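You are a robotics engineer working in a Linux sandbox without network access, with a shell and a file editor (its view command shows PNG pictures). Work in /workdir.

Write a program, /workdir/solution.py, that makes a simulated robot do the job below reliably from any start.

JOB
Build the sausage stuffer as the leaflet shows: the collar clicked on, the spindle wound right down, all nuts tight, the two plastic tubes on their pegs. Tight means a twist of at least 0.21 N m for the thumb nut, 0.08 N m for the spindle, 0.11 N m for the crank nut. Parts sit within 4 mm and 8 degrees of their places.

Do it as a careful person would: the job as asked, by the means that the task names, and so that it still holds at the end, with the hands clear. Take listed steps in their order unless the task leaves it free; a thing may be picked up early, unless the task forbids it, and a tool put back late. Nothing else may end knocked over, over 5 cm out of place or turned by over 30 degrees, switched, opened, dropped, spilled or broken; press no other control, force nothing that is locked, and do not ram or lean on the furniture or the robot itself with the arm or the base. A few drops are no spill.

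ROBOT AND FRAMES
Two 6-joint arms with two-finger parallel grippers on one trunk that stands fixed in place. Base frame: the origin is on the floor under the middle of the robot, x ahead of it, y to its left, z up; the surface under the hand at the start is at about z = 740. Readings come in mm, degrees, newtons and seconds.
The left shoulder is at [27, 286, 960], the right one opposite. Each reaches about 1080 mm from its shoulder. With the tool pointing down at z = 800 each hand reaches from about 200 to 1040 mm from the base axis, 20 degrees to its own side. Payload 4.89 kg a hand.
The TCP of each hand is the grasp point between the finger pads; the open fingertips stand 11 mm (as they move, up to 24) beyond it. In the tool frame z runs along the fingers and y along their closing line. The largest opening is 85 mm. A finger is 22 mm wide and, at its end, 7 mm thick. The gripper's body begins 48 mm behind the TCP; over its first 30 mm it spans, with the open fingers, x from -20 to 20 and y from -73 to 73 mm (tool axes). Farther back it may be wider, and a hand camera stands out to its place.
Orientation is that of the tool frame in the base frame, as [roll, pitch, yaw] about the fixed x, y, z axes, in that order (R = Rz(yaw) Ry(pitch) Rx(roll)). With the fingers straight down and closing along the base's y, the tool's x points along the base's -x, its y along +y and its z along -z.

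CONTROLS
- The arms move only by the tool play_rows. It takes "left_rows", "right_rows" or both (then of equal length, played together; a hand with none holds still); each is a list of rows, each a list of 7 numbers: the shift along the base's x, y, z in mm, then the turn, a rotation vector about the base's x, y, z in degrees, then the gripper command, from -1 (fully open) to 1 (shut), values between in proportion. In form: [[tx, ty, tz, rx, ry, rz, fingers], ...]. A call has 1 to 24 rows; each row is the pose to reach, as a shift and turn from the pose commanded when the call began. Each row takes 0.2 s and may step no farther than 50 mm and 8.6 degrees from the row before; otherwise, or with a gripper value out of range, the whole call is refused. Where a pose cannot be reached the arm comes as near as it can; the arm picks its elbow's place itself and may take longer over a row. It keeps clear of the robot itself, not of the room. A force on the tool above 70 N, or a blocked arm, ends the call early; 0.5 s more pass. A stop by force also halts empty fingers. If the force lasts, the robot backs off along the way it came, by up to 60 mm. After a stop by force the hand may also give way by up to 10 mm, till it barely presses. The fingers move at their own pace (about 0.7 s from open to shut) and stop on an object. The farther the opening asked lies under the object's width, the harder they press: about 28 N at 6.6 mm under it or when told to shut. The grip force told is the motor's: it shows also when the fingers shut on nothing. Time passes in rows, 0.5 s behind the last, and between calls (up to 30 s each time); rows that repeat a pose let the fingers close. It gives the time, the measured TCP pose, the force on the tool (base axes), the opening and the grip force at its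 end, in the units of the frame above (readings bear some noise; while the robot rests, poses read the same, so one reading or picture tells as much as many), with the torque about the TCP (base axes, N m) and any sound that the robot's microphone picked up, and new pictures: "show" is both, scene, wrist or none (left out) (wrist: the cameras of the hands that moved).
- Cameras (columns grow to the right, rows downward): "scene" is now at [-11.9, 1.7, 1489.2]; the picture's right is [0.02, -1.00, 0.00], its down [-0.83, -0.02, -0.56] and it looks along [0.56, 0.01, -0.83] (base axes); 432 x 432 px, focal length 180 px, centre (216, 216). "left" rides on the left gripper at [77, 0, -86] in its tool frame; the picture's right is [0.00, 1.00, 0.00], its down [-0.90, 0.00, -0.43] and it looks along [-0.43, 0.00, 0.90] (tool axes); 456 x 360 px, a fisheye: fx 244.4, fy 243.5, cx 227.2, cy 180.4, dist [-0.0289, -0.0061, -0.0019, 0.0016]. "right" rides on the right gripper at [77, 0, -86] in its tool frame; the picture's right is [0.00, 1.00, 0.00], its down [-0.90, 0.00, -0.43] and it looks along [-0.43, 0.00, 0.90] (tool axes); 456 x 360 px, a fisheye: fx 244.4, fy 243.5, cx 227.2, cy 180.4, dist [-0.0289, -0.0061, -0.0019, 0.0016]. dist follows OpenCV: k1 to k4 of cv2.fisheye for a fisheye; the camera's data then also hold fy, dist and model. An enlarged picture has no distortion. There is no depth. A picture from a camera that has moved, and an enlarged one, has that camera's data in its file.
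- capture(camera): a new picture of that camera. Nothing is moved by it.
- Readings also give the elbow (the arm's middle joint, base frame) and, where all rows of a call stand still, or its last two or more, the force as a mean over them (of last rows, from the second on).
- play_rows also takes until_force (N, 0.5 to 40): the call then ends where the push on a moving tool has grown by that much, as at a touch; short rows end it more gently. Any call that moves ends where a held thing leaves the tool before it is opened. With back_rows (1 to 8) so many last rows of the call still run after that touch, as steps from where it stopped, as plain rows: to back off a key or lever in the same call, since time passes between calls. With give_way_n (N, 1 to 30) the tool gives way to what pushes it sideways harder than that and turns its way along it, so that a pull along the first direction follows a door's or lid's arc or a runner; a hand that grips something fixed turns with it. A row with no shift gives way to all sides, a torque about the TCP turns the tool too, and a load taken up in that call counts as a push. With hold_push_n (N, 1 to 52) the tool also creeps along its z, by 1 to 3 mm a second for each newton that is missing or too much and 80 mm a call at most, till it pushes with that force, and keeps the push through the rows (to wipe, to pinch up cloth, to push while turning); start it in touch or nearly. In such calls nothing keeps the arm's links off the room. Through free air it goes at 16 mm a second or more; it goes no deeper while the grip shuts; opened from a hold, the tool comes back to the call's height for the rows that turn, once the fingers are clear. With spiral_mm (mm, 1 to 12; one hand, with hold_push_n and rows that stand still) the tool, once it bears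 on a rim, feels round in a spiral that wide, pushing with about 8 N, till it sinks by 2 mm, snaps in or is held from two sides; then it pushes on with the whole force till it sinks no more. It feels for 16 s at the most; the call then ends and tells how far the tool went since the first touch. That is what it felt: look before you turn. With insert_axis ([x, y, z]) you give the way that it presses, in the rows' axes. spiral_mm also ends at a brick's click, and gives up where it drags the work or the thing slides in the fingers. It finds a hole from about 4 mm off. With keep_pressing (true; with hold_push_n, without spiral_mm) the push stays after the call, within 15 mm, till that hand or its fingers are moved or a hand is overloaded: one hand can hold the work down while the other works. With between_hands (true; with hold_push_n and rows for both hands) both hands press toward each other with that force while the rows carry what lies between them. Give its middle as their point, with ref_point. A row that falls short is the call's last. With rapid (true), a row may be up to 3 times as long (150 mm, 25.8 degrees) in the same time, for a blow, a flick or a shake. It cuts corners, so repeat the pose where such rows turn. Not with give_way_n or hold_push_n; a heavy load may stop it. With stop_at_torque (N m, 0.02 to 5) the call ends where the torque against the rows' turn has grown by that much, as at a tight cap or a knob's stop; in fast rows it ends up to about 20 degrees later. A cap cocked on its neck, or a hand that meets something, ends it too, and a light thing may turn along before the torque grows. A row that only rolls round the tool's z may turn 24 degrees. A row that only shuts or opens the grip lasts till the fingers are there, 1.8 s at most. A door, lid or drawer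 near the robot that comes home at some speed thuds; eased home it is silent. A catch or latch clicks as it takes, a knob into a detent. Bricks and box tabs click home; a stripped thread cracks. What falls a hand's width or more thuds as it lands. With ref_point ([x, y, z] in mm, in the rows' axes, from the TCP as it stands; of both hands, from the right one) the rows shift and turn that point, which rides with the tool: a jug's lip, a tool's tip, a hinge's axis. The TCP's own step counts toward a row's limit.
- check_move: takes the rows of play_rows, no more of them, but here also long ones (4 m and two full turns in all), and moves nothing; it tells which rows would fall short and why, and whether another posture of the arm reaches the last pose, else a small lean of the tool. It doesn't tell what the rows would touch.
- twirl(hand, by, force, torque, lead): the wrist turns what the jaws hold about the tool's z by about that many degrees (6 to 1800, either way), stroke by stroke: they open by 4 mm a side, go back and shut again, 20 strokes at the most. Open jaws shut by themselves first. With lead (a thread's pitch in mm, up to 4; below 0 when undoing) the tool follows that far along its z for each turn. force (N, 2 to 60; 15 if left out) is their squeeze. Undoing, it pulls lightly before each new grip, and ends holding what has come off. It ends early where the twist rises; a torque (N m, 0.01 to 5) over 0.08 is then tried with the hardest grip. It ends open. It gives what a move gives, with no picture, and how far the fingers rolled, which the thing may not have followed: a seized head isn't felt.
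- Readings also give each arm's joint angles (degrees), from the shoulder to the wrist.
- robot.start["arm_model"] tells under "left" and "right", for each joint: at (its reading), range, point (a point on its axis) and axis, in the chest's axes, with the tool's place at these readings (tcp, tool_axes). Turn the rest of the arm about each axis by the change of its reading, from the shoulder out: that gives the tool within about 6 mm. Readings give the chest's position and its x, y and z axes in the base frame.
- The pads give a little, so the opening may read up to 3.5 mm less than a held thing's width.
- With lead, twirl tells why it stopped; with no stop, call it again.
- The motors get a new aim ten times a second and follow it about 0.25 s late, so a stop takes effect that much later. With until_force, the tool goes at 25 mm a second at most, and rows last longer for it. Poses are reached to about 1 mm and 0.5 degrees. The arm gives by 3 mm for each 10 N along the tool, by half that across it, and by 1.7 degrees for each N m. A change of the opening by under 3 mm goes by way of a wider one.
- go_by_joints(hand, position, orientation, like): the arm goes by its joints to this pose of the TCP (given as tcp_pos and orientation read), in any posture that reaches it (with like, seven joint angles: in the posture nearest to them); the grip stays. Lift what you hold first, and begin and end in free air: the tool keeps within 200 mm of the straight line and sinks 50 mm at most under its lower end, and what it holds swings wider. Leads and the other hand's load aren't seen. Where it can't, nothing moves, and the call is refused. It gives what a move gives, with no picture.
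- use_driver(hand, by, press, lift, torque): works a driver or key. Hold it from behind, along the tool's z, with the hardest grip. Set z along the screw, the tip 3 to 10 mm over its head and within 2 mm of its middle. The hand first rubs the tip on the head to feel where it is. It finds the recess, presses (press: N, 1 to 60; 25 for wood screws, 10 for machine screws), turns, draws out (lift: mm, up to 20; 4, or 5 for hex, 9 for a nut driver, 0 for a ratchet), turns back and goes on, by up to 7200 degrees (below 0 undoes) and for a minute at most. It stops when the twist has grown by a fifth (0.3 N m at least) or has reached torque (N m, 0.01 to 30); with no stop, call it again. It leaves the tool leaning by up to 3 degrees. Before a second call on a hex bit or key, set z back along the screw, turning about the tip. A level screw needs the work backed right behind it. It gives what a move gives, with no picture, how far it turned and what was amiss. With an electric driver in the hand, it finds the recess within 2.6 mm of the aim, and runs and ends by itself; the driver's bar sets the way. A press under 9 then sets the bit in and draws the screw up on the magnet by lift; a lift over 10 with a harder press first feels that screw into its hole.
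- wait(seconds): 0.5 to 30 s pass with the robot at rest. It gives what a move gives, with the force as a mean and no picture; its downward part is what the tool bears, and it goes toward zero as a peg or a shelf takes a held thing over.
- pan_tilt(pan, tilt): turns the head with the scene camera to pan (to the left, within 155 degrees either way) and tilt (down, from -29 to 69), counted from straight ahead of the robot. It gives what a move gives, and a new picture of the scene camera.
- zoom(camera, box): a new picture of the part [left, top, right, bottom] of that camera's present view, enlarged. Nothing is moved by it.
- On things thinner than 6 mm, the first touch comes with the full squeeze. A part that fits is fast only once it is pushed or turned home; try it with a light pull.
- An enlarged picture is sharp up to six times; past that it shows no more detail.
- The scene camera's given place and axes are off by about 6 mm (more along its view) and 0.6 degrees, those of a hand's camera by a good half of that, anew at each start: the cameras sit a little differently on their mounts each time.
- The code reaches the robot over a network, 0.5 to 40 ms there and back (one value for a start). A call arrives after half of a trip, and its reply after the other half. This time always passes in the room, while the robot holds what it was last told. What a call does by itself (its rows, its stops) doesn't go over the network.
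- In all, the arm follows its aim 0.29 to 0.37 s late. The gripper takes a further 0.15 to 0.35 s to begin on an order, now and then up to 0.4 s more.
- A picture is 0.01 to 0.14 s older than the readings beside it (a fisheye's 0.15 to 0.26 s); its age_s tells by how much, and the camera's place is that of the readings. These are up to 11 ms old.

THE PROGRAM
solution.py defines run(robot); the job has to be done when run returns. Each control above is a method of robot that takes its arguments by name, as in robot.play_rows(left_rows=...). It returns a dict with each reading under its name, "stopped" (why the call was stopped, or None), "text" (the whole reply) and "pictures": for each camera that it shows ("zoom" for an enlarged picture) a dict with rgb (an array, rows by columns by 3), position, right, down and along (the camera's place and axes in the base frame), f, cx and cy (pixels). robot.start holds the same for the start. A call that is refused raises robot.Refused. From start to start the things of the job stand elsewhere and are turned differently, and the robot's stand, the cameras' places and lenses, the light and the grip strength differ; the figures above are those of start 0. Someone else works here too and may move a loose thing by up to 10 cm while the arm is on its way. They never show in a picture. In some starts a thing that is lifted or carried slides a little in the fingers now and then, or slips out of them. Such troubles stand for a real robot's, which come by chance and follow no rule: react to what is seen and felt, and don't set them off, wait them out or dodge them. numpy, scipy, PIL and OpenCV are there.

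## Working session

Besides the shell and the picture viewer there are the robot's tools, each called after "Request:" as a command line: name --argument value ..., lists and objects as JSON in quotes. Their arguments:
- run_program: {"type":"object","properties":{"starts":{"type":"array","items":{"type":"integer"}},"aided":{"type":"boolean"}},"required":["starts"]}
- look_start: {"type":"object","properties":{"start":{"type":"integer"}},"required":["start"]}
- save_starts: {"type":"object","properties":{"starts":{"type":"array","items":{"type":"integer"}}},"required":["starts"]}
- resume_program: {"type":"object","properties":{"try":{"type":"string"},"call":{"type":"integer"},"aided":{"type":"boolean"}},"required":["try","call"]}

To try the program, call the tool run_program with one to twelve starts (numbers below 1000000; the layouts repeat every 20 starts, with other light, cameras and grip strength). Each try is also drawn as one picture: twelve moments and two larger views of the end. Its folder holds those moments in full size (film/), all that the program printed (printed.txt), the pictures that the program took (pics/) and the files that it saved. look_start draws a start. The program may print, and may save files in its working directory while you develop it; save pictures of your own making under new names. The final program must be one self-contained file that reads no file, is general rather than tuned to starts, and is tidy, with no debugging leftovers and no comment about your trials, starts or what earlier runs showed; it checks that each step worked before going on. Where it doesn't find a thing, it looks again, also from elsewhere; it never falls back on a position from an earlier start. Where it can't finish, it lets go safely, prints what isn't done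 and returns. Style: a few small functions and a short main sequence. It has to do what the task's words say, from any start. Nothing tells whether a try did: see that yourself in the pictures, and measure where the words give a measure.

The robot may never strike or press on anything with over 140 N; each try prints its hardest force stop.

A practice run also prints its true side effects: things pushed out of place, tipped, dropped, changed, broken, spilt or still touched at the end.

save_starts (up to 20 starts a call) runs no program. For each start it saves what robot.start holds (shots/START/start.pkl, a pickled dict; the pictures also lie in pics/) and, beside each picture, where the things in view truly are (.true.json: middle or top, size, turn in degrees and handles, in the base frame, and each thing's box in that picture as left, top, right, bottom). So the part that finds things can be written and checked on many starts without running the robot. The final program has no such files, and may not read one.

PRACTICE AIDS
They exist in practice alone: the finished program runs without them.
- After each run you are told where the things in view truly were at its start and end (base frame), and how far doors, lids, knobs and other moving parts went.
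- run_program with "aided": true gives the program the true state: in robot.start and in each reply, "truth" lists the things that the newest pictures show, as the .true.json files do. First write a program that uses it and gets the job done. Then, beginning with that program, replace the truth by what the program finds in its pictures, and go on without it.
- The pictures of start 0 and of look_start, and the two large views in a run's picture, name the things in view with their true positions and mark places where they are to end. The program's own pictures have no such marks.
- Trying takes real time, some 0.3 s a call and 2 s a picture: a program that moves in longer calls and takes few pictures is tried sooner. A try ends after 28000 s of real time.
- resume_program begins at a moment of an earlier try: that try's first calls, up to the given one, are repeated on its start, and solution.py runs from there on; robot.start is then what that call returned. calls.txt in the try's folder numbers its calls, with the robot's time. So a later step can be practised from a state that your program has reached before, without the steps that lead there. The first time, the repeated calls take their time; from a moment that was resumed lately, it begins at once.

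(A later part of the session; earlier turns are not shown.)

```bash
cd /workdir; cat src/e_robot.py src/f_things.py
```

```text
# ---------------------------------------------------------------- room to move

def fingertip(opening):
    """How far the fingertips stand beyond the TCP."""
    return np.sqrt(57 ** 2 - (opening / 2 - 5) ** 2) - 32.5


ACROSS = turn("xyz", 90, 0, 90)
WRIST = (block("black", 40, 84, 0, 0, -100, -48, spacing=4), rod("black", (38, -150), (38, -100), spacing=5),
         block("black", 24, 28, -43, 0, -122, -83, spacing=4))
HOUSING = Model(block("black", 60, 28, 65, 0, -112, -80, spacing=4))


@functools.cache
def gripper(opening):
    inner, tip = opening / 2, fingertip(opening)
    pad = [(inner, tip), (inner + 7, tip), (inner + 7, tip - 38), (inner, tip - 38)]
    back = [(inner + 6, tip - 6), (inner + 13.5, tip - 9), (inner + 13.5, tip - 38), (inner + 6, tip - 38)]
    links = [(inner, tip - 38), (inner + 18, tip - 36), (inner + 30, tip - 45), (max(inner + 30, 62), -64),
             (68, -92), (12, -92), (12, -48)]
    return Model(*WRIST, *(Solid("black", np.multiply(outline, (side, 1)), span=(-half, half), at=ACROSS, spacing=fine)
                           for outline, half, fine in ((pad, 11, 2), (back, 7.5, 3), (links, 19.5, 4))
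                           for side in SIDES))


class Terrain:
    """The height of the things on the table, in cells of 1 mm."""
    CORNER, SIZE = np.array([0, -1100]), (1300, 2200)

    def __init__(self, shapes, table):
        self.heights, self.grown = np.zeros(self.SIZE, np.uint16), {}
        self.table = table
        for model, pose in shapes:
            points = apply(pose, model.skin)
            np.maximum.at(self.heights, self.cells(points), (10 * (points[:, 2] - table)).clip(0).astype(np.uint16))

    def cells(self, points):
        return tuple(np.rint(points[:, :2] - self.CORNER).astype(int).clip(0, np.subtract(self.SIZE, 1)).T)

    def room(self, points, margin):
        """How far the points could sink, with everything grown sideways by the margin."""
        if margin not in self.grown:
            kernel = cv2.getStructuringElement(cv2.MORPH_ELLIPSE if 2 < margin < 10 else cv2.MORPH_RECT,
                                               (2 * margin + 1,) * 2)
            self.grown[margin] = cv2.dilate(self.heights, kernel)
        return (points[:, 2] - self.table - self.grown[margin][self.cells(points)] / 10).min()


class Arm:
    """The joints of one arm."""
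    SPARE = (10, 10, -1, 3, 10, 10, 6)
    BALL = 60 * unit(np.array([way for way in itertools.product((-1, 0, 1), repeat=3) if any(way)], float))

    def __init__(self, start, name):
        chain, chest = start["arm_model"][name], pose_of(start["chest position"], np.transpose(start["chest axes"]))
        self.rest, self.limits = np.array(chain["at"]), np.array(chain["range"])
        self.points, self.axes = apply(chest, chain["point"]), np.array(chain["axis"]) @ chest[:3, :3].T
        self.tool = chest @ pose_of(chain["tcp"], np.transpose(chain["tool_axes"]))
        self.shoulder = self.points[0]

    def forward(self, joints):
        """The tool's pose, and a point and the axis of each joint."""
        carried, points, axes = np.eye(4), [], []
        for point, axis, change in zip(self.points, self.axes, joints - self.rest):
            points.append(apply(carried, point))
            axes.append(carried[:3, :3] @ axis)
            turned = cv2.Rodrigues(axis * np.radians(change))[0]
            carried = carried @ pose_of(point - turned @ point, turned)
        return carried @ self.tool, np.array(points), np.array(axes)

    def inverse(self, pose):
        """The joint angles for a pose, or None if it is not comfortably within reach."""
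        joints = self.rest.copy()
        for _ in range(25):
            tool, points, axes = self.forward(joints)
            error = step_to(tool, pose)
            if norm(error) < 0.2:
                joints[6] = (joints[6] + 180) % 360 - 180
                spare = np.minimum(joints - self.limits[:, 0], self.limits[:, 1] - joints)
                return joints if (spare >= self.SPARE).all() and 25 < joints[5] < 155 else None
            jacobian = np.hstack([np.radians(np.cross(axes, tool[:3, 3] - points)), axes]).T
            step = np.linalg.lstsq(jacobian, error, rcond=None)[0]
            joints += step * min(1, 25 / np.abs(step[:6]).max())
        return None

    def skin(self, joints):
        """Points round the forearm and the wrist."""
        tool, points, _ = self.forward(joints)
        points = np.vstack([points[3:6], apply(tool, (0, 0, -230))])
        middles = np.vstack([np.linspace(a, b, int(norm(b - a) / 40) + 2) for a, b in zip(points, points[1:])])
        return (middles[:, None] + self.BALL).reshape(-1, 3)


# ---------------------------------------------------------------- a hand

class Trouble(Exception):
    """Something did not go as planned."""


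def between(start, end, pace=45.0, swing=8.0):
    """Poses that lead straight from one pose to another, in steps of at most `pace` mm and `swing` degrees."""
    step = step_to(start, end)
    count = int(max(norm(step[:3]) / pace, norm(step[3:]) / swing)) + 1
    return [nudged(start, step * k / count) for k in range(1, count + 1)]


class Hand:
    """One arm with its gripper and its camera."""
    SIGHT = turn("y", -10)

    def __init__(self, robot, name):
        self.robot, self.name, self.side = robot, name, 1 if name == "left" else -1
        self.arm, self.lens = Arm(robot.start, name), robot.start["pictures"][name]
        self.read(robot.start)
        self.mount, self.error = inv(self.pose) @ camera_pose(self.lens), np.zeros(7)
        self.asked, self.white = self.opening, None
        self.load = self.grip = self.held = None

    def read(self, reply):
        position, orientation, self.opening, self.force, self.joints = (
            np.array(reply[f"{self.name}_{key}"])[()]
            for key in ("tcp_pos", "orientation", "opening", "wrist_force", "joint angles"))
        self.pose = shift(*position) @ turn("xyz", *orientation)
        self.stopped, self.report = reply["stopped"], reply["text"]

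    def rows(self, origin, poses):
        command = float(np.clip(1 - self.asked / 42.5, -1, 1))
        return {f"{self.name}_rows": [[*step_to(origin, pose).tolist(), command] for pose in poses]}

    def reaches(self, poses):
        """Whether the robot itself agrees that the arm can go through the poses."""
        some = poses[::-(len(poses) // 24 + 1)][::-1]
        try:
            return "fall short" not in self.robot.check_move(**self.rows(self.pose, some))["text"]
        except self.robot.Refused:
            return False

    def play(self, poses, **options):
        """Goes through the poses, and tells whether it got to the last."""
        origin = self.pose
        for first in range(0, len(poses), 24):
            batch = poses[first:first + 24]
            self.read(self.robot.play_rows(**self.rows(origin, batch), **options))
            if self.load and abs(self.opening - self.held) > min(5, 0.6 * self.held):
                self.load.last_seen, self.load = self.pose @ self.load.in_hand, None
                raise Trouble("it has slipped out of the fingers")
            if self.stopped:
                return False
            if "hold_push_n" not in options and norm(step_to(self.pose, batch[-1])) > 8:
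                raise Trouble(f"the {self.name} hand fell short of its aim")
            origin = batch[-1]
        return True

    def move(self, goal, pace=45.0, **options):
        return self.play(between(self.pose, goal, pace), **options)

    def slide(self, way, pace, **options):
        return self.move(shift(*way) @ self.pose, pace, **options)

    def press(self, way, force, rows=6, **options):
        self.play([self.pose] * rows, hold_push_n=force, insert_axis=unit(way).tolist(), **options)

    def roll(self, joint, **options):
        """Turns the tool about its own axis until the last joint reads so."""
        change = joint - self.joints[6]
        steps = np.linspace(0, change, int(abs(change) / 20) + 2)[1:]
        return self.play([self.pose @ turn("z", a) for a in steps], **options)

    def twirl(self, **options):
        """Turns what the fingers hold, stroke by stroke. Returns how far, and whether it has become tight."""
        reply = self.robot.twirl(hand=self.name, **options)
        self.read(reply)
        self.asked = self.opening
        return float(reply["fingers rolled"]), "rose to the torque" in (self.stopped or "")

    def settle(self, goal, point=np.zeros(3), axis=None):
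        """Corrects the pose until a point of the tool lies on the line through its goal along the axis."""
        axis = goal[:3, 2] if axis is None else axis
        for attempt in range(6):
            miss = apply(goal, point) - apply(self.pose, point)
            askew = norm(step_to(self.pose, goal)[3:]) > 0.45 + 0.1 * attempt
            if not askew and norm(np.cross(miss, axis)) < 0.4 + 0.05 * attempt and abs(miss @ axis) < 2:
                return
            self.follow(between(self.pose, goal if askew else shift(*miss) @ self.pose, 8))

    def follow(self, poses):
        if not self.play(poses):
            raise Trouble(f"the {self.name} hand was stopped: {self.stopped}")

    def fingers(self, opening):
        self.asked = opening
        self.play([self.pose] * 2)

    def skin(self, pose):
        """Points on the gripper and on what it holds."""
        skins = [gripper(round(self.opening)).skin, HOUSING.skin]
        if self.load:
            skins.append(apply(self.load.in_hand, self.load.model.skin))
        return apply(pose, np.vstack(skins)[::5])

    def route(self, goal, terrain, *then):
        """Poses that lead up, across and down to the goal, clear of the terrain; None if there are none.

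        The arm must also be able to go on through the poses `then`.
        """
        for height in min(self.pose[2, 3], goal[2, 3]) + np.arange(0, 400, 20):
            ends = [shift(z=max(height - pose[2, 3], 0)) @ pose for pose in (self.pose, goal)]
            if min(terrain.room(self.skin(pose), 20) for pose in ends) < 12:
                continue
            first, last = (self.arm.inverse(pose) for pose in ends)
            if last is None:
                return None
            first = self.joints if first is None else first
            postures = np.linspace(first, last, int(np.abs(last - first).max() / 1.5) + 2)
            across = [self.arm.forward(joints)[0] for joints in postures]
            if all(terrain.room(np.vstack([self.skin(pose), self.arm.skin(joints)]), 20) > 11
                   for pose, joints in zip(across[::2], postures[::2])):
                route = [*between(self.pose, ends[0]), *thinned(across), *between(ends[1], goal)]
                return [*route, goal, goal] if self.reaches([*route, *then]) else None
        return None

    def travel(self, goal, terrain):
        route = self.route(goal, terrain)
        if route is None:
            raise Trouble(f"the {self.name} hand finds no way")
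        self.follow(route)

    def vantage(self, point, distance, bearing, tilt):
        """The pose from which the camera sees the point past the fingers, looking along the bearing."""
        axes = turn("z", bearing) @ turn("y", -tilt) @ DOWN @ inv(self.SIGHT)
        return shift(*point) @ axes @ shift(*(-self.mount[:3, 3] - distance * self.SIGHT[:3, 2]))

    def view(self, point, radius):
        """An enlarged picture of what lies within the radius of the point."""
        lens, local = self.lens, apply(inv(self.pose @ self.mount), point)
        off_axis = np.radians(angle(local, UP))
        bent = off_axis * np.polyval([*lens["dist"][::-1], 1], off_axis ** 2)
        size = np.array(lens["rgb"].shape[1::-1])
        half = np.clip(lens["f"] * np.arctan(radius / norm(local)), size[0] / 12, size[1] / 2)
        middle = np.clip([lens["cx"], lens["cy"]] + lens["f"] * bent * unit(local[:2]), half, size - half)
        picture = self.robot.zoom(camera=self.name, box=[*(middle - half), *(middle + half)])["pictures"]["zoom"]
        screens = [(gripper(round(self.opening)), self.pose)]
        if self.load:
            screens.append((self.load.model, self.pose @ self.load.in_hand))
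        return View({**picture, "position": apply(self.pose, self.mount[:3, 3])}, self.error, screens)


def thinned(poses):
    """As few of the poses as keep each step within what a row may take."""
    kept = poses[:1]
    for pose, following in zip(poses[1:], poses[2:]):
        if len(between(kept[-1], following)) > 1:
            kept.append(pose)
    return kept + poses[-1:]


# ---------------------------------------------------------------- the parts, their grips and their places

ROUND = range(0, 360, 15)
UPRIGHT = np.eye(4)
LEANS = (0, 15, -15, 30, -30, 45, -45, 60, -60, 75, -75, 90, -90)


@dataclasses.dataclass(eq=False)
class Grip:
    """The tool's pose on a part, the opening that it comes with, the part's width there and the opening that holds."""
    pose: np.ndarray
    opening: float
    width: float
    holding: float
    cost: float
    firm: bool      # whether it will do for putting the part in

    @property
    def parting(self):
        """The opening that lets go."""
        return self.width + np.clip(self.opening - self.width, -7, 7)


def grips(width, point, depths, leans=(0,), spins=(0,), flips=(0,), cost=0.0, firm=True, about=UPRIGHT, inside=False):
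    """Grips whose fingertips reach so deep beyond a point of the part, leaned about the line on which they close."""
    options = [(width - 9, width + 9, 0)] if inside else [(width + 14, width - 9, 0), (width + 7, width - 9, 1.5)]
    return [Grip(about @ turn("z", spin) @ shift(*point) @ turn("y", lean) @ turn("z", flip) @ DOWN
                 @ shift(z=depth - fingertip(width)), opening, width, max(holding, 0), cost + more + 1.5 * rank, firm)
            for rank, depth in enumerate(depths) for lean in leans for spin in spins for flip in flips
            for opening, holding, more in options]


def leaned(width, point, depths=(4, 0), leans=LEANS, cost=6.0, firm=False, **options):
    """Second-best grips, for a part that has fallen over or lies where a straight one is not to be had."""
    return grips(width, point, depths, leans, cost=cost, firm=firm, **options)


def lying(*degrees):
    return [turn("y", degree) for degree in degrees]


@dataclasses.dataclass(eq=False)
class Thing:
    name: str
    model: Model
    pose: np.ndarray = None


@dataclasses.dataclass(eq=False)
class Part(Thing):
    side: int = 1                   # the board on which to look first, and the hand that puts it in
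    home: np.ndarray = None         # its holder on that board
    rests: tuple = (UPRIGHT,)       # the ways in which it may lie, the best first
    turns: tuple = ROUND            # turns about its z that leave it the same
    grips: list = ()
    host: Thing = None              # the thing that guides it
    seat: np.ndarray = None         # its place, from the host's axis and the table; it goes in along its -z
    entry: float = 0.0              # how far from its place it first meets the others
    drop: float = 0.0               # how far above its place the fingers let it go, or its thread begins
    pitch: float = 0.0
    torque: float = 0.0
    in_hand: np.ndarray = None
    last_seen: np.ndarray = None
    fast: bool = False              # whether it has clicked or become tight
    placed: bool = False


def leaflet_parts(base):
    """The parts in the order of the leaflet."""
    both = (0, 180)

    def plastic_tube(name, model, width, side):
        return Part(name, model, side=-1, rests=(UPRIGHT, *lying(-98)), host=base, seat=shift(-68, 73 * side, DECK),
                    entry=15.5, grips=grips(width, (0, 0, 84.7), [26]) + leaned(width, (0, 0, 48), (4, 1), firm=True))

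    barrel = Part("barrel", BARREL, turns=(0,), host=base, seat=shift(z=DECK), entry=16.5,
                  grips=grips(3.5, (0, 44, 84.7), [28], spins=ROUND, flips=both))
    piston = Part("piston", PISTON, home=shift(112.7, 74.4, 8), rests=(UPRIGHT, *lying(-111)), host=barrel,
                  seat=shift(z=20), entry=81, grips=grips(15.7, (0, 0, 91.6), [26]) + leaned(15.7, (0, 0, 55)))
    bridge = Part("bridge", BRIDGE, side=-1, rests=(UPRIGHT, *lying(90)), turns=both, host=base, seat=shift(z=141.2),
                  entry=30, grips=[grip for y in range(-60, 61, 20) for grip in
                                   grips(29.8, (y, 0, 11.7), (9.5, 7, 5), spins=[90], cost=abs(y) / 15)]
                  + grips(26.8, (0, 0, 18.8), [6], spins=range(0, 180, 30), cost=6))
    spindle = Part("spindle", SPINDLE, side=-1, rests=(UPRIGHT, *lying(-83)), host=bridge, seat=shift(z=113.6),
                   entry=46.6, drop=46.6, pitch=12, torque=0.2,
                   grips=grips(29.3, (0, 0, 75), [12]) + leaned(29.3, (0, 0, 68)))
    return [
        barrel,
        Part("steel tube", STEEL_TUBE, home=shift(-47.5, -106, 26) @ SPOUTWARD, rests=(*lying(-95), UPRIGHT),
             host=barrel, seat=shift(-49.5, 0, 34) @ SPOUTWARD, entry=22,
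             grips=grips(20, (0, 0, 50), [6.5], [90], flips=both) + leaned(20, (0, 0, 55), flips=both)),
        Part("fork", FORK, home=shift(21, -85.7, 8), rests=(*lying(90), UPRIGHT), turns=both, host=base,
             seat=shift(-57.65, 0, DECK), entry=20,
             grips=grips(58.8, (0, 0, 57.6), [12]) + leaned(58.8, (0, 0, 46), (0, -4), firm=True)),
        piston,
        Part("seal", SEAL, host=barrel, seat=shift(z=27.4), entry=73.5, drop=38.5,
             grips=grips(49.7, (0, 0, 7.8), (6, 5, 4), inside=True)
             + leaned(8.5, (0, 37.4, 4), (2, 0), LEANS[:5], flips=both)),
        Part("seal plate", PLATE, host=piston, seat=shift(z=37), entry=74.5, drop=18.5,
             grips=grips(27.7, (0, 0, 17.8), [9]) + leaned(27.7, (0, 0, 13), (3,), LEANS[1:5])),
        Part("collar", COLLAR, rests=(UPRIGHT, *lying(-90)), host=piston, seat=shift(z=55), entry=56.5, drop=5,
             grips=grips(26.6, (0, 0, 13.6), (8, 6)) + leaned(26.6, (0, 0, 6.8), (2, -1), LEANS[1:])),
        *(Part("spacer", SPACER, side=-1, home=shift(125.3, 76.7 + 27.5 * side, 8), rests=(*lying(-90), UPRIGHT),
               host=base, seat=shift(0, ROD_Y * side, DECK), entry=155.3,
               grips=grips(15.8, (0, 0, 124.7), [28]) + leaned(15.8, (0, 0, 85), (0, -2), firm=True))
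          for side in SIDES),
        bridge,
        *(Part("washer", WASHER, side=-1, home=shift(-19.5, 76.7 + 27.5 * side, 16), host=base,
               seat=shift(0, ROD_Y * side, 153), entry=18.5, drop=3.5,
               grips=grips(21, (0, 0, 0), (2, -0.6))) for side in SIDES),
        *(Part("thumb nut", THUMB_NUT, side=-1, rests=(UPRIGHT, *lying(-35, -90)), host=base,
               seat=shift(0, ROD_Y * side, 155.9), entry=15.5, drop=7, pitch=1, torque=0.32,
               grips=grips(29.4, (0, 0, 14.6), (9, 7)) + leaned(29.4, (0, 0, 9.6), leans=LEANS[1:])) for side in SIDES),
        spindle,
        Part("crank", CRANK, side=-1, rests=(UPRIGHT, turn("x", 90), turn("x", -90)), turns=(0,), host=spindle,
             seat=shift(z=188.6) @ turn("z", -90), entry=11.6,
             grips=grips(26.6, (0, 0, 11.5), (9, 7), flips=both) + grips(24, (25, 0, 11.5), (9, 7), flips=both, cost=2)
             + leaned(24, (25, 0, 6), (3, 0), LEANS[1:5], flips=both)
             + leaned(17.8, (0, 0, 34), [12], [0], about=shift(60.2), spins=range(0, 360, 30))
             + leaned(17.8, (0, 0, 34), about=shift(60.2), spins=(90, 270), cost=9)),
        Part("crank nut", CRANK_NUT, side=-1, rests=(UPRIGHT, *lying(-90)), host=spindle, seat=shift(z=200.1),
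             entry=11.2, drop=7, pitch=1, torque=0.17,
             grips=grips(25.9, (0, 0, 15.8), (12, 9)) + leaned(25.9, (0, 0, 8), (3, 0), LEANS[1:])),
        plastic_tube("white tube", WHITE_TUBE, 14.8, 1),
        plastic_tube("black tube", BLACK_TUBE, 10.1, -1)]


SEARCH_ORDER = (BARREL, PISTON, SEAL, PLATE, STEEL_TUBE, FORK, COLLAR, BRIDGE, CRANK, SPACER, BLACK_TUBE, THUMB_NUT,
                CRANK_NUT, WASHER, WHITE_TUBE, SPINDLE)
```

```bash
cd /workdir; cat src/g_bench.py src/h_choosing.py
```

```text
# ---------------------------------------------------------------- what stands where

TABLE = 740.0
FLAT = np.array([3, 3, 0, 0, 0, 10])
ON_TABLE = np.array([30, 30, 0.01, 0.01, 0.01, 30])
CLUTTER = Model(block("white", 700, 1300, 0, 0, 135, 140, spacing=12))
BODY, SPOUT = (Model(solid) for solid in BARREL.solids)
SEEN = 0.3


def spun(rest, angles=ROUND):
    return [turn("z", a) @ rest for a in angles]


def best_place(model, attitudes, middle, reach, levels, clues, grain, slack):
    candidates = scan(model, attitudes, middle[:2] - reach, middle[:2] + reach, levels, clues, grain)
    return max((climb(model, pose, clues, slack) for pose in candidates), key=lambda found: found[0])


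def whiteness(views):
    return np.percentile(np.vstack([view.rgb[::4, ::4].reshape(-1, 3) for view in views]), 80, axis=0)


class Bench:
    """The hands and all that is known of the table."""

    def __init__(self, robot):
        self.robot, self.table = robot, TABLE
        self.hands = {1: Hand(robot, "left"), -1: Hand(robot, "right")}
        self.base, self.leaflet = Thing("base", BASE), Thing("leaflet", LEAFLET)
        self.boards = {1: Thing("left board", LEFT_BOARD), -1: Thing("right board", RIGHT_BOARD)}
        self.unseen = Thing("what has not been seen yet", CLUTTER, shift(600, 0, TABLE))
        self.parts = leaflet_parts(self.base)

    def shapes(self, *without):
        things = [self.base, self.leaflet, *self.boards.values(), *self.parts]
        return [(thing.model, thing.pose) for thing in things if thing.pose is not None and thing not in without]

    def terrain(self, *without):
        unseen = [] if self.unseen.pose is None else [(self.unseen.model, self.unseen.pose)]
        return Terrain(self.shapes(*without) + unseen, self.table)

    def park(self, hand):
        goal = shift(400, 520 * hand.side, self.table + 350) @ DOWN
        if norm(step_to(hand.pose, goal)) > 10:
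            hand.travel(goal, self.terrain())

    def use(self, side):
        self.park(self.hands[-side])
        return self.hands[side]

    def side_of(self, point, usual):
        """The side of the hand that works at a point: near the base, the usual one."""
        return 1 if point[1] - self.base.pose[1, 3] + 110 * usual > 0 else -1

    def holder(self):
        return next((hand for hand in self.hands.values() if hand.load), None)

    def look(self, hand, point, radius, distance, bearing, tilt):
        """A view of the point from about this distance, bearing and tilt."""
        terrain, natural = self.terrain(), heading(point - hand.arm.shoulder)
        offset = (bearing - natural + 180) % 360 - 180
        for share, farther, lean in itertools.product((1, 0.75, 0.5, 0.25, 0), (0, 50, -50, 100), (0, 10, -10, 20)):
            pose = hand.vantage(point, distance + farther, natural + share * offset, tilt + lean)
            if terrain.room(hand.skin(pose), 20) > 12 and hand.arm.inverse(pose) is not None:
                if route := hand.route(pose, terrain):
                    hand.follow(route)
                    return hand.view(point, radius)
        raise Trouble(f"the {hand.name} hand finds no place to look from")

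    def look_around(self, hand, point, radius, tilt, asides=(-45, 45)):
        """Views of what lies within the radius of the point, from several sides."""
        natural = heading(point - hand.arm.shoulder)
        return [self.look(hand, point, radius, 185 + radius, natural + aside, tilt)
                for aside in sorted(asides, reverse=bool(hand.joints[6] < 0))]

    def clues(self, hand, views, *without):
        grounds = [(thing.model, thing.pose) for thing in (self.base, *self.boards.values()) if thing.pose is not None]
        shapes = self.shapes(self.base, *self.boards.values(), *without) + [(Model(*BASE.solids[1:]), self.base.pose)]
        return [Clues(view, hand.white, grounds, shapes) for view in views]

    def overlook(self):
        """Finds the base and the leaflet with the head camera."""
        def zoom(point, half):
            middle = View(self.robot.capture(camera="scene")["pictures"]["scene"]).project(point)
            return View(self.robot.zoom(camera="scene", box=[*(middle - half), *(middle + half)])["pictures"]["zoom"])

        middle = np.array([600, -50, self.table])
        wide = zoom(middle, 125)
        clues = [Clues(wide, whiteness([wide]))]
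        _, pose = best_place(BASE, spun(UPRIGHT, range(0, 360, 10)), middle, (280, 400), [self.table], clues, 8, FLAT)
        close = [Clues(zoom(apply(pose, BASE.middle), 50), whiteness([wide]))]
        _, self.base.pose = max((climb(BASE, pose @ turn("z", a), close, FLAT) for a in (0, 90, 180, 270)),
                                key=lambda found: found[0])
        clues[0].explain(self.shapes())
        _, self.leaflet.pose = best_place(LEAFLET, spun(UPRIGHT, range(-12, 13, 3)), self.base.pose[:3, 3] + (300, 0, 0),
                                          (150, 250), [self.table], clues, 6, FLAT)

    def calibrate(self, hand):
        """Measures the hand camera's error, the base and the leaflet in views from all round."""
        middle, rough = self.base.pose[:3, 3] + 40 * UP, self.base.pose
        views = [self.look(hand, middle, 135, distance, bearing * hand.side, tilt) for distance, bearing, tilt
                 in ((400, 50, 25), (300, 0, 40), (380, -30, 10), (330, -70, 38), (400, -130, 20))]
        hand.white = whiteness(views)
        clues = [Clues(view, hand.white) for view in views[::2]]
        _, pose = best_place(BASE, [shift(*-rough[:3, 3]) @ rough @ turn("z", a) for a in (0, 180)], middle, 30,
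                             [self.table], clues, 3, FLAT)
        self.base.pose, hand.error = calibrate(BASE, pose, views)
        self.table = self.base.pose[2, 3]
        self.leaflet.pose, _ = fit(LEAFLET, shift(*(self.base.pose - rough)[:3, 3]) @ self.leaflet.pose, views,
                                   self.shapes(self.leaflet), ON_TABLE, (15, 8, 5, 3))

    def survey(self, hand):
        """Finds the board on this hand's side and the parts on and round it."""
        board, middle = self.boards[hand.side], self.base.pose[:3, 3] + (-10, 285 * hand.side, 10)
        views = [self.look(hand, middle, 310, 520, bearing * hand.side, 28) for bearing in (-45, 30, 105)]
        _, pose = best_place(board.model, spun(UPRIGHT, range(-12, 13, 3)), middle, 120, [self.table],
                             [Clues(view, hand.white, (), self.shapes()) for view in views], 5, FLAT)
        board.pose, _ = fit(board.model, pose, views, self.shapes(), ON_TABLE, (5, 3, 1.5, 0.8))
        clues = self.clues(hand, views)
        for part in sorted(self.parts, key=lambda part: SEARCH_ORDER.index(part.model)):
            if part.side == hand.side:
                home = None if part.home is None else board.pose @ part.home
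                self.find(part, views, clues, board.pose[:3, 3] + (40, 0, 0), (280, 330), home)
                for clue in clues:
                    clue.explain([(part.model, part.pose)])

    def find(self, part, views, clues, middle, reach, home=None):
        """Looks for a part in its holder, and else anywhere within reach of the middle, however it may lie."""
        model, score = BODY if part.model is BARREL else part.model, -np.inf
        if home is not None:
            score, pose = climb(model, home, clues, np.array([1, 1, 1, 2, 2, 2]))
        for rest in part.rests if score < 0.15 else ():
            if score < 1.9:
                same = rest is UPRIGHT and (model is BODY or part.turns is ROUND)
                span = 180 if rest is UPRIGHT and 180 in part.turns else 360
                attitudes = spun(rest, [0] if same else np.arange(0, span, min(15, 550 / model.radius)))
                found = best_place(model, attitudes, middle, reach, self.table + np.array([0, 8, 16]), clues,
                                   3 if same else 5, np.array([3, 3, 3, 10, 10, 10]))
                score, pose = found if found[0] > score else (score, pose)
        part.pose, _ = fit(model, pose, views, self.shapes(part), reaches=(2, 1.2, 0.8))
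        if model is BODY:
            part.pose = best_turn(SPOUT, part.pose, views, [*self.shapes(part), (BODY, part.pose)], range(0, 360, 4))

    def search(self, part, last_seen):
        """Finds one likely place for a lost part after another: near where it was, then all over the table."""
        regions = [(last_seen, 130), (self.boards[part.side].pose, 300), (self.base.pose, 200),
                   (self.boards[-part.side].pose, 300)]
        for pose, reach in regions:
            part.pose, middle = None, np.r_[pose[:2, 3], self.table + 10]
            hand = self.use(self.side_of(middle, part.side))
            views = self.look_around(hand, middle, reach + 20, 28, (-70, 0, 70))
            self.find(part, views, self.clues(hand, views), middle, reach)
            yield [part.pose]

    def measure(self, hand, part, views, guesses):
        """Fits the part to close views, starting from some guesses at its pose. Tells whether it is there."""
        others = self.shapes(part)
        fits = [fit(part.model, pose, views, others) for pose in guesses]
        if max(support for _, support in fits) < 0.5:
            _, pose = climb(part.model, guesses[0], self.clues(hand, views, part))
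            fits.append(fit(part.model, pose, views, others))
        pose, support = max(fits, key=lambda found: found[1])
        if support > SEEN:
            part.pose = pose
        return support > SEEN

    def follow_base(self, hand):
        """Finds the base anew, with all that has been built on it."""
        before, built = self.base.pose, [part for part in self.parts if part.placed]
        views = self.look_around(hand, before[:3, 3], 260, 28, (-70, 0, 70))
        clues = [Clues(view, hand.white) for view in views]
        _, pose = best_place(BASE, spun(shift(*-before[:3, 3]) @ before, range(-60, 61, 6)), before[:3, 3], 130,
                             [self.table], clues, 5, FLAT)
        shapes = [(part.model, pose @ inv(before) @ part.pose) for part in built]
        self.base.pose, _ = fit(BASE, pose, views, shapes, ON_TABLE)
        for part in built:
            part.pose = self.base.pose @ inv(before) @ part.pose


# ---------------------------------------------------------------- choosing grips and places

MARGINS = (1, 2, 3, 5, 8, 12)


@dataclasses.dataclass(eq=False)
class Place:
    """A pose for a part, the way out of it, and the heights at which the part enters it and is let go."""
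    pose: np.ndarray
    out: np.ndarray
    entry: float
    drop: float
    cost: float = 0.0
    final: bool = True

    def above(self, height):
        return shift(*height * self.out) @ self.pose

    def height(self, pose):
        return (pose - self.pose)[:3, 3] @ self.out

    def misfit(self, pose):
        """How far a pose lies beside the way in (mm) and is tilted (degrees)."""
        return norm(np.cross((pose - self.pose)[:3, 3], self.out)), angle(pose[:3, 2], self.pose[:3, 2])


def seats(bench, part):
    """The part's place on the thing that guides it, in all the turns that leave it the same."""
    host, front = part.host, heading(bench.base.pose[:, 0])
    period = {BASE: 360, BARREL: 360, SPINDLE: 90}.get(host.model, 1)
    front += (heading(host.pose[:, 0]) - front + period / 2) % period - period / 2
    axis = apply(host.pose, (0, 0, host.model.middle[2]))
    seat = shift(*axis[:2], bench.table) @ turn("z", front) @ part.seat
    return [Place(seat @ turn("z", a), seat[:3, 2], part.entry, part.drop) for a in part.turns]


def free_spots(bench, part):
    """A few spots on the boards with room for the part, and how awkward each is."""
    points = np.vstack([apply(pose, model.skin) for model, pose in bench.shapes(part)])
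    standing = KDTree(points[points[:, 2] > bench.table + 10, :2])
    radius, found = part.model.radius, []
    grid = list(itertools.product(np.arange(radius - 150, 150 - radius, 8), np.arange(radius - 130, 130 - radius, 8), [8]))
    spots = np.vstack([apply(board.pose, grid) for board in bench.boards.values()])
    room = standing.query(spots[:, :2])[0] - radius
    costs = 3 * np.log(40 / room.clip(1, 40)) + (np.abs(spots[:, 0] - 560) - 120).clip(0) / 15
    costs += 3 * (part.side * (spots[:, 1] - bench.base.pose[1, 3]) < 0) + np.abs(spots[:, 1]) / 500
    for k in np.argsort(costs):
        if room[k] > 3 and len(found) < 3 and all(norm(spots[k] - spot) > 70 for spot, _ in found):
            found.append((spots[k], costs[k]))
    return found


def sidings(bench, part):
    """Places where the part can be put down for a while, to be out of the way or to be gripped anew."""
    places = []
    for (spot, cost), (rank, rest) in itertools.product(free_spots(bench, part), enumerate(part.rests)):
        flips = (0, 180) if 180 in part.turns and rest is not UPRIGHT else (0,)
        places += [Place(shift(*spot) @ attitude @ resting(part.model, rest) @ turn("z", flip), UP, 4, 0,
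                         10 + 8 * rank + cost, False) for attitude in spun(UPRIGHT) for flip in flips]
    return places


def leaning(tool):
    tilt = angle(tool[:3, 2], -UP)
    return (tilt / 40) ** 2 if tilt < 70 else np.inf


def crowding(terrain, tool, opening):
    """How close the gripper comes to anything beside it, at this pose and on the straight way to it: 0 at best."""
    skin = np.vstack([gripper(round(opening)).skin[::2], HOUSING.skin])
    points = apply(tool, skin) - np.outer(np.clip(-skin[:, 2] / 10, 0, 8), UP)
    if tool[2, 2] > -0.99:
        points = np.vstack([points - back * tool[:3, 2] for back in (0, 8, 20, 40)])
    margins = list(itertools.takewhile(lambda margin: terrain.room(points, margin) > 0.4, MARGINS))
    return 3 * np.log(MARGINS[-1] / margins[-1]) if margins else np.inf


def strain(hand, terrain, tool, way):
    """How little the arm likes a pose, and to back away from it by the way: 0 at best."""
    postures = [hand.arm.inverse(end) for end in (tool, shift(*way) @ tool)]
    if any(joints is None for joints in postures) or terrain.room(hand.arm.skin(postures[0]), 12) < 5:
        return np.inf
    return (postures[0][6] / 90) ** 2


def destinations(hand, terrain, grip, in_hand, places):
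    """The places, best first, for a part that is held so."""
    to_tool = inv(in_hand)
    return best_first([(place.above(place.drop) @ to_tool, place) for place in places if grip.firm or not place.final],
                      lambda tool, place: place.cost + leaning(tool),
                      lambda tool, place: crowding(terrain, tool, max(grip.width, grip.parting)),
                      lambda tool, place: strain(hand, terrain, tool, (place.entry - place.drop + 20) * place.out))


def approaches(hand, terrain, part, places):
    """The ways, best first, in which the hand can grip the part and bring it to one of the places."""
    least = [min((place.cost for place in places if firm or not place.final), default=np.inf) for firm in (0, 1)]

    @functools.cache
    def onward(grip):
        return next(destinations(hand, terrain, grip, inv(grip.pose), places), (None, np.inf))[1] - least[grip.firm]

    twins = [part.pose @ turn("z", a) for a in part.turns]
    return best_first([(twin @ grip.pose, grip) for twin in twins for grip in part.grips],
                      lambda tool, grip: grip.cost + leaning(tool) + least[grip.firm],
                      lambda tool, grip: onward(grip),
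                      lambda tool, grip: crowding(terrain, tool, max(grip.opening, grip.width)),
                      lambda tool, grip: strain(hand, terrain, tool, 60 * UP))


def squared(part):
    """The pose of a round part, turned about its axis so that its x points as far up as it can."""
    if part.turns is not ROUND:
        return part.pose
    return part.pose @ turn("z", heading(part.pose[2, :2] + 0.02 * part.pose[0, :2]))


def loose_near(bench, part, poses, reach):
    """The other loose parts within reach of this one at some poses, the nearest first."""
    tree = KDTree(np.vstack([apply(pose, part.model.skin[::10]) for pose in poses]))
    gaps = {other: tree.query(apply(other.pose, other.model.skin[::10]))[0].min()
            for other in bench.parts if other is not part and not other.placed and other.pose is not None}
    return sorted((other for other in gaps if gaps[other] < reach), key=gaps.get)


def in_the_way(bench, part):
    seat = seats(bench, part)[0]
    return loose_near(bench, part, [seat.pose, seat.above(seat.entry + 18)], 12)


def neighbours(bench, part):
    return loose_near(bench, part, [part.pose], 70)
```

```bash
cd /workdir; cat src/i_work.py; cat dev.py; cat lg.sh; ls dev
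```

```text
# ---------------------------------------------------------------- taking and putting

TOUCH = 4.0
HELD = np.array([2, 0.5, 0.8, 0.7, 3, 2])
IN_BARREL = (PISTON, SEAL, PLATE, COLLAR)
SQUARE = Model(SPINDLE.solids[1])


class Crowded(Trouble):
    """Other things leave no room for the fingers."""


def entered(part, pose, places):
    """The place, if any, on whose way in the part already is."""
    for place in sorted(places, key=lambda place: angle(place.pose[:3, 0], pose[:3, 0])):
        aside, tilt = place.misfit(pose)
        if place.final and aside < 6 and tilt < 15 and -5 < place.height(pose) < place.entry - 2:
            return place
    return None


def locate(bench, part):
    """Measures the part from near by, and searches for it if it is not where it was. Returns the views."""
    seat, last_seen = seats(bench, part)[0], part.last_seen if part.pose is None else part.pose
    likely = [] if part.pose is None else [[part.pose]]
    if seat.misfit(last_seen)[0] < 30 and seat.height(last_seen) > -5:
        twin = min(seats(bench, part), key=lambda place: angle(place.pose[:3, 0], last_seen[:3, 0]))
        likely = [[twin.above(height) for height in np.unique([0, 4, 8, seat.drop])]]
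    part.last_seen = last_seen
    for guesses in itertools.chain(likely, bench.search(part, last_seen)):
        part.pose, middle = guesses[0], apply(guesses[0], part.model.middle)
        sunk = part.model in IN_BARREL and seat.misfit(part.pose)[0] < 30
        hand = bench.use(bench.side_of(middle, part.side))
        hand.asked = max(hand.asked, 40)
        views = bench.look_around(hand, middle, part.model.radius + 18, *((18, (-60, 60)) if sunk else (32,)))
        if bench.measure(hand, part, views, guesses):
            return views
    part.pose = None
    raise Trouble("it is nowhere to be seen")


def approach(bench, part, places):
    """Brings a hand to just short of the best grip on the part. Returns the hand, the grip and the tool's goal."""
    side, whole, part.pose = bench.side_of(part.pose[:3, 3], part.side), bench.terrain(), squared(part)
    for hand in map(bench.use, (side, -side)):
        for (tool, grip), _ in approaches(hand, bench.terrain(part), part, places):
            skin = gripper(round(grip.opening)).skin
            back = next((back for back in range(35, 200, 10) if whole.room(apply(tool @ shift(z=-back), skin), 5) > 8), 35)
            hand.asked = grip.opening
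            if route := hand.route(tool @ shift(z=-back), whole, tool, shift(z=40) @ tool):
                hand.follow(route)
                part.pose = tool @ inv(grip.pose)
                return hand, grip, back
    raise Crowded("there is no room to grip it")


def take(bench, part, views, places):
    """Grips the part so that it can be brought to one of the places. Returns the hand that holds it."""
    hand, grip, back = approach(bench, part, places)
    view = hand.view(apply(part.pose, part.model.middle), part.model.radius + 15)
    if fit(part.model, part.pose, [view], bench.shapes(part), HELD / 10, (1,))[1] < 0.6 * SEEN:
        raise Trouble("it has been moved")
    part.pose, _ = fit(part.model, part.pose, [*views, view], bench.shapes(part), reaches=(1.5, 0.8, 0.4))
    goal, grip.cost = part.pose @ grip.pose, grip.cost + 2
    before = goal @ shift(z=-back)
    if not hand.play([*between(hand.pose, before), *between(before, goal, 5)], until_force=TOUCH):
        if norm(step_to(hand.pose, goal)[:3]) > 2.5:
            raise Trouble("the fingers met something on the way to it")
        withdraw(hand, 2)
    hand.fingers(grip.holding)
    if abs(hand.opening - grip.width) > min(4.5, 0.6 * grip.width):
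        raise Trouble("the fingers missed it")
    offset = step_to(hand.pose, goal)[:3] @ hand.pose[:3, :3]
    part.in_hand, part.pose, grip.cost = shift(offset[0], 0, offset[2]) @ inv(grip.pose), None, grip.cost - 2
    hand.load, hand.grip, hand.held = part, grip, hand.opening
    return hand


def held_pose(hand):
    return hand.pose @ hand.load.in_hand


def check_load(bench, hand):
    """Measures how the part sits in the fingers."""
    part, pose = hand.load, held_pose(hand)
    view = hand.view(apply(pose, part.model.middle), part.model.radius + 12)
    view.screens.pop()
    options = dict(slack=HELD, axes=hand.pose[:3, :3], reaches=(2, 1, 0.6, 0.3))
    fits = [fit(part.model, pose, [view], bench.shapes(), **options)]
    if fits[0][1] < 0.45:
        for x, z, lean in itertools.product((-4, 0, 4), (-2, 3, 8), (-10, 0, 10)):
            slid = hand.pose @ shift(x, 0, z) @ turn("y", lean) @ part.in_hand
            fits.append(fit(part.model, slid, [view], bench.shapes(), **options))
    pose, support = max(fits, key=lambda found: found[1] + 0.08 * (found is fits[0]))
    if support > SEEN:
        part.in_hand = inv(hand.pose) @ pose


def check_host(bench, hand):
    """Measures where the thing stands that is to guide the part in the hand."""
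    host = hand.load.host
    view = hand.view(apply(host.pose, host.model.middle), host.model.radius + 10)
    pose, support = fit(host.model, host.pose, [view], bench.shapes(host), ON_TABLE * (1, 1, 1, 1, 1, 0.01))
    if support < 0.6 * SEEN or norm((pose - host.pose)[:3, 3]) > 4:
        bench.follow_base(hand)
        raise Trouble("the base has been moved")
    if host.model is PISTON:
        host.pose = pose


def hover(bench, hand, places):
    """Lifts the part and brings it to just short of the best of the places, which it returns."""
    part, terrain = hand.load, bench.terrain()
    hand.follow(between(hand.pose, shift(z=30) @ hand.pose, 10))
    for (tool, place), _ in destinations(hand, terrain, hand.grip, part.in_hand, places):
        if route := hand.route(place.above(place.entry + 18) @ inv(part.in_hand), terrain, tool):
            break
    else:
        raise Trouble("there is no room to put it down")
    hand.follow(route)
    if place.final:
        check_host(bench, hand)
        place = min(seats(bench, part), key=lambda seat: norm(step_to(seat.pose, place.pose)))
    check_load(bench, hand)
    hand.settle(place.above(place.entry + 5) @ inv(part.in_hand), part.in_hand[:3, 3], place.out)
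    return place


def feed(hand, place):
    """Feeds the part in, slowly at both ends of the way, and feels for the way where it bears on a rim."""
    def left(mark):
        return place.height(held_pose(hand)) - mark

    end = place.drop if place.drop else -2.5
    for mark, pace in ((place.entry - 4, 1.5), (place.drop + 5, 5), (end, 1.5)):
        for _ in range(3):
            if left(max(mark, end)) < 1 or hand.slide(-left(max(mark, end)) * place.out, pace, until_force=TOUCH):
                break
            if left(place.drop) < 3.5 or not place.final:
                return
            hand.press(-place.out, 9, 2, spiral_mm=4)
        else:
            hand.slide(-left(place.entry + 10) * place.out, 10)
            raise Trouble("it does not go in")


def let_go(hand, place):
    part = hand.load
    part.pose, hand.load = place.pose, None
    hand.fingers(hand.grip.parting)


def withdraw(hand, way=35):
    hand.slide(-way * hand.pose[:3, 2], 12)


def click(hand):
    """Pushes the collar down with the fingertips, one on each side of the stem. Tells whether it clicked."""
    withdraw(hand, 14)
    hand.fingers(19)
    hand.slide(-12 * UP, 3, until_force=TOUCH)
    for force in (15, 30, 45):
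        hand.press(-UP, force, 12)
        if "click" in hand.report:
            return True
    return False


def screw(hand, place):
    """Starts the thread and winds the part down until it is tight."""
    part = hand.load
    hand.roll(-165, hold_push_n=3)
    hand.roll(160, hold_push_n=3, stop_at_torque=0.05)
    height = place.height(held_pose(hand))
    let_go(hand, place)
    for _ in range(8):
        upright = turn("z", heading(hand.pose[:, 0]) + 180) @ DOWN
        hand.settle(shift(*apply(place.above(height), hand.grip.pose[:3, 3])) @ upright)
        rolled, tight = hand.twirl(by=360 if part.pitch > 4 else 900, force=15, lead=min(part.pitch, 4),
                                   torque=part.torque)
        height = max(height - part.pitch * rolled / 360, 0)
        if tight:
            return True
    return False


def put(bench, hand, places):
    """Brings the part in the hand to one of the places and makes it fast there."""
    part = hand.load
    place = entered(part, held_pose(hand), places) or hover(bench, hand, places)
    feed(hand, place)
    if place.final and not place.drop:
        hand.press(-place.out, 10)
    if place.final and part.pitch:
        part.fast = screw(hand, place)
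    else:
        let_go(hand, place)
        part.fast = place.final and (part.model is not COLLAR or click(hand))
    withdraw(hand)


def is_seated(bench, part, views):
    seat = seats(bench, part)[0]
    aside, tilt = seat.misfit(part.pose)
    if part.model is SPINDLE:
        part.pose = best_turn(SQUARE, part.pose, views, bench.shapes(), range(0, 90, 2))
    return aside < 3 and tilt < 6 and abs(seat.height(part.pose)) < 3


def recover(bench):
    """Frees the empty hands after a step has gone wrong."""
    for hand in bench.hands.values():
        if not hand.load and bench.terrain().room(hand.skin(hand.pose), 8) < 20:
            hand.fingers(hand.opening + 7)
            withdraw(hand)


def set_aside(bench, part):
    views, places = locate(bench, part), sidings(bench, part)
    put(bench, take(bench, part, views, places), places)


def install(bench, part):
    """Takes a part to its place, by way of a better spot if need be. Tells whether it sits there."""
    crowded = False
    for _ in range(8):
        try:
            if not bench.holder():
                for other in neighbours(bench, part)[:1] if crowded else in_the_way(bench, part):
                    crowded = False
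                    set_aside(bench, other)
                views = locate(bench, part)
                part.placed = is_seated(bench, part, views) and part.fast
                if part.placed:
                    return True
                take(bench, part, views, seats(bench, part) + sidings(bench, part))
            load = bench.holder().load
            put(bench, bench.holder(), (seats(bench, part) if load is part else []) + sidings(bench, load))
        except Trouble as trouble:
            print(f"Trouble with the {part.name}: {trouble}.")
            crowded = isinstance(trouble, Crowded)
            recover(bench)
    return False


def prepare(bench):
    for hand in bench.hands.values():
        bench.park(hand)
    bench.overlook()
    for side in SIDES:
        bench.calibrate(bench.use(side))
        bench.survey(bench.use(side))
    bench.unseen.pose = None


def finish(bench):
    """Puts down what is still held and takes the hands clear."""
    if hand := bench.holder():
        put(bench, hand, sidings(bench, hand.load))
    for hand in bench.hands.values():
        bench.park(hand)


def run(robot):
    bench = Bench(robot)
    prepare(bench)
    for part in bench.parts:
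        if not install(bench, part):
            break
    finish(bench)
    if missing := [part.name for part in bench.parts if not part.placed]:
        print("Not done:", ", ".join(missing))
#!/usr/bin/env python3
"""dev.py [first=K] [last=K] [skip=(..)] [resume=RUN] [extra=file]: instrumented solution.py"""
import sys,glob,pickle,base64,zlib
import numpy as np
from scipy.spatial.transform import Rotation
opt=dict(a.split('=') for a in sys.argv[1:]); resume=opt.pop('resume',None); extra=opt.pop('extra',None)
opt={k:eval(v) for k,v in opt.items()}
if resume:
    s=pickle.load(open(f'/workdir/runs/{resume}/snaps.pkl','rb'))[opt['first']]; st=s['start']; mount={}
    for n in ('left','right'):
        T=np.eye(4); T[:3,3]=st[n+'_tcp_pos']; T[:3,:3]=Rotation.from_euler('xyz',st[n+'_orientation'],degrees=True).as_matrix()
        p=st['pictures'][n]; C=np.eye(4); C[:3,3]=p['position']; C[:3,:3]=Rotation.from_matrix(np.column_stack([p['right'],p['down'],p['along']])).as_matrix()
        mount[n]=np.linalg.inv(T)@C
    opt.update(state=s['state'],arm_model=st['arm_model'],mount=mount,lens=st['pictures'],call=s['n']); print('resume at call',s['n'])
text=''.join(open(f).read() for f in sorted(glob.glob('/workdir/src/*.py')))
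if extra: text+='\n\n'+open(extra).read()
text+=f'\n\nimport pickle,base64,zlib\nOPT=pickle.loads(zlib.decompress(base64.b64decode({base64.b64encode(zlib.compress(pickle.dumps(opt)))!r})))\n'+open('/workdir/dev/log.py').read()
open('/workdir/solution.py','w').write(text); compile(text,'solution.py','exec'); print(len(text.splitlines()),'lines')
#!/bin/bash
# lg.sh run [from-pattern] [n lines]
sed -n "/${2:-prepared}/,\$p" /workdir/runs/$1/log.txt | sed -e 's/stopped in row \([0-9]*\) ([a-z]* hand): the force on the tool changed by as much as was asked.*/touch r\1/' -e "s/  */ /g; s/'until_force'/uf/; s/left_mean force: [^]]*] right_mean force: [^]]*]//; s/'hold_push_n'/push/; s/'insert_axis': [^]]*]//" | cut -c1-${4:-330} | head -${3:-200}
cal2.pkl
cams2.pkl
cams2f.pkl
cams3.pkl
colours.pkl
e1.py
e2.py
e3.py
e4.py
found0.pkl
found10.pkl
frames.pkl
jointfit.py
leaf.pkl
lib0.py
log.py
par.sh
set.pkl
shapes.py
show.py
t_base.py
t_parts.py
t_plan.py
tools.py
wrap.py
x1.py
```

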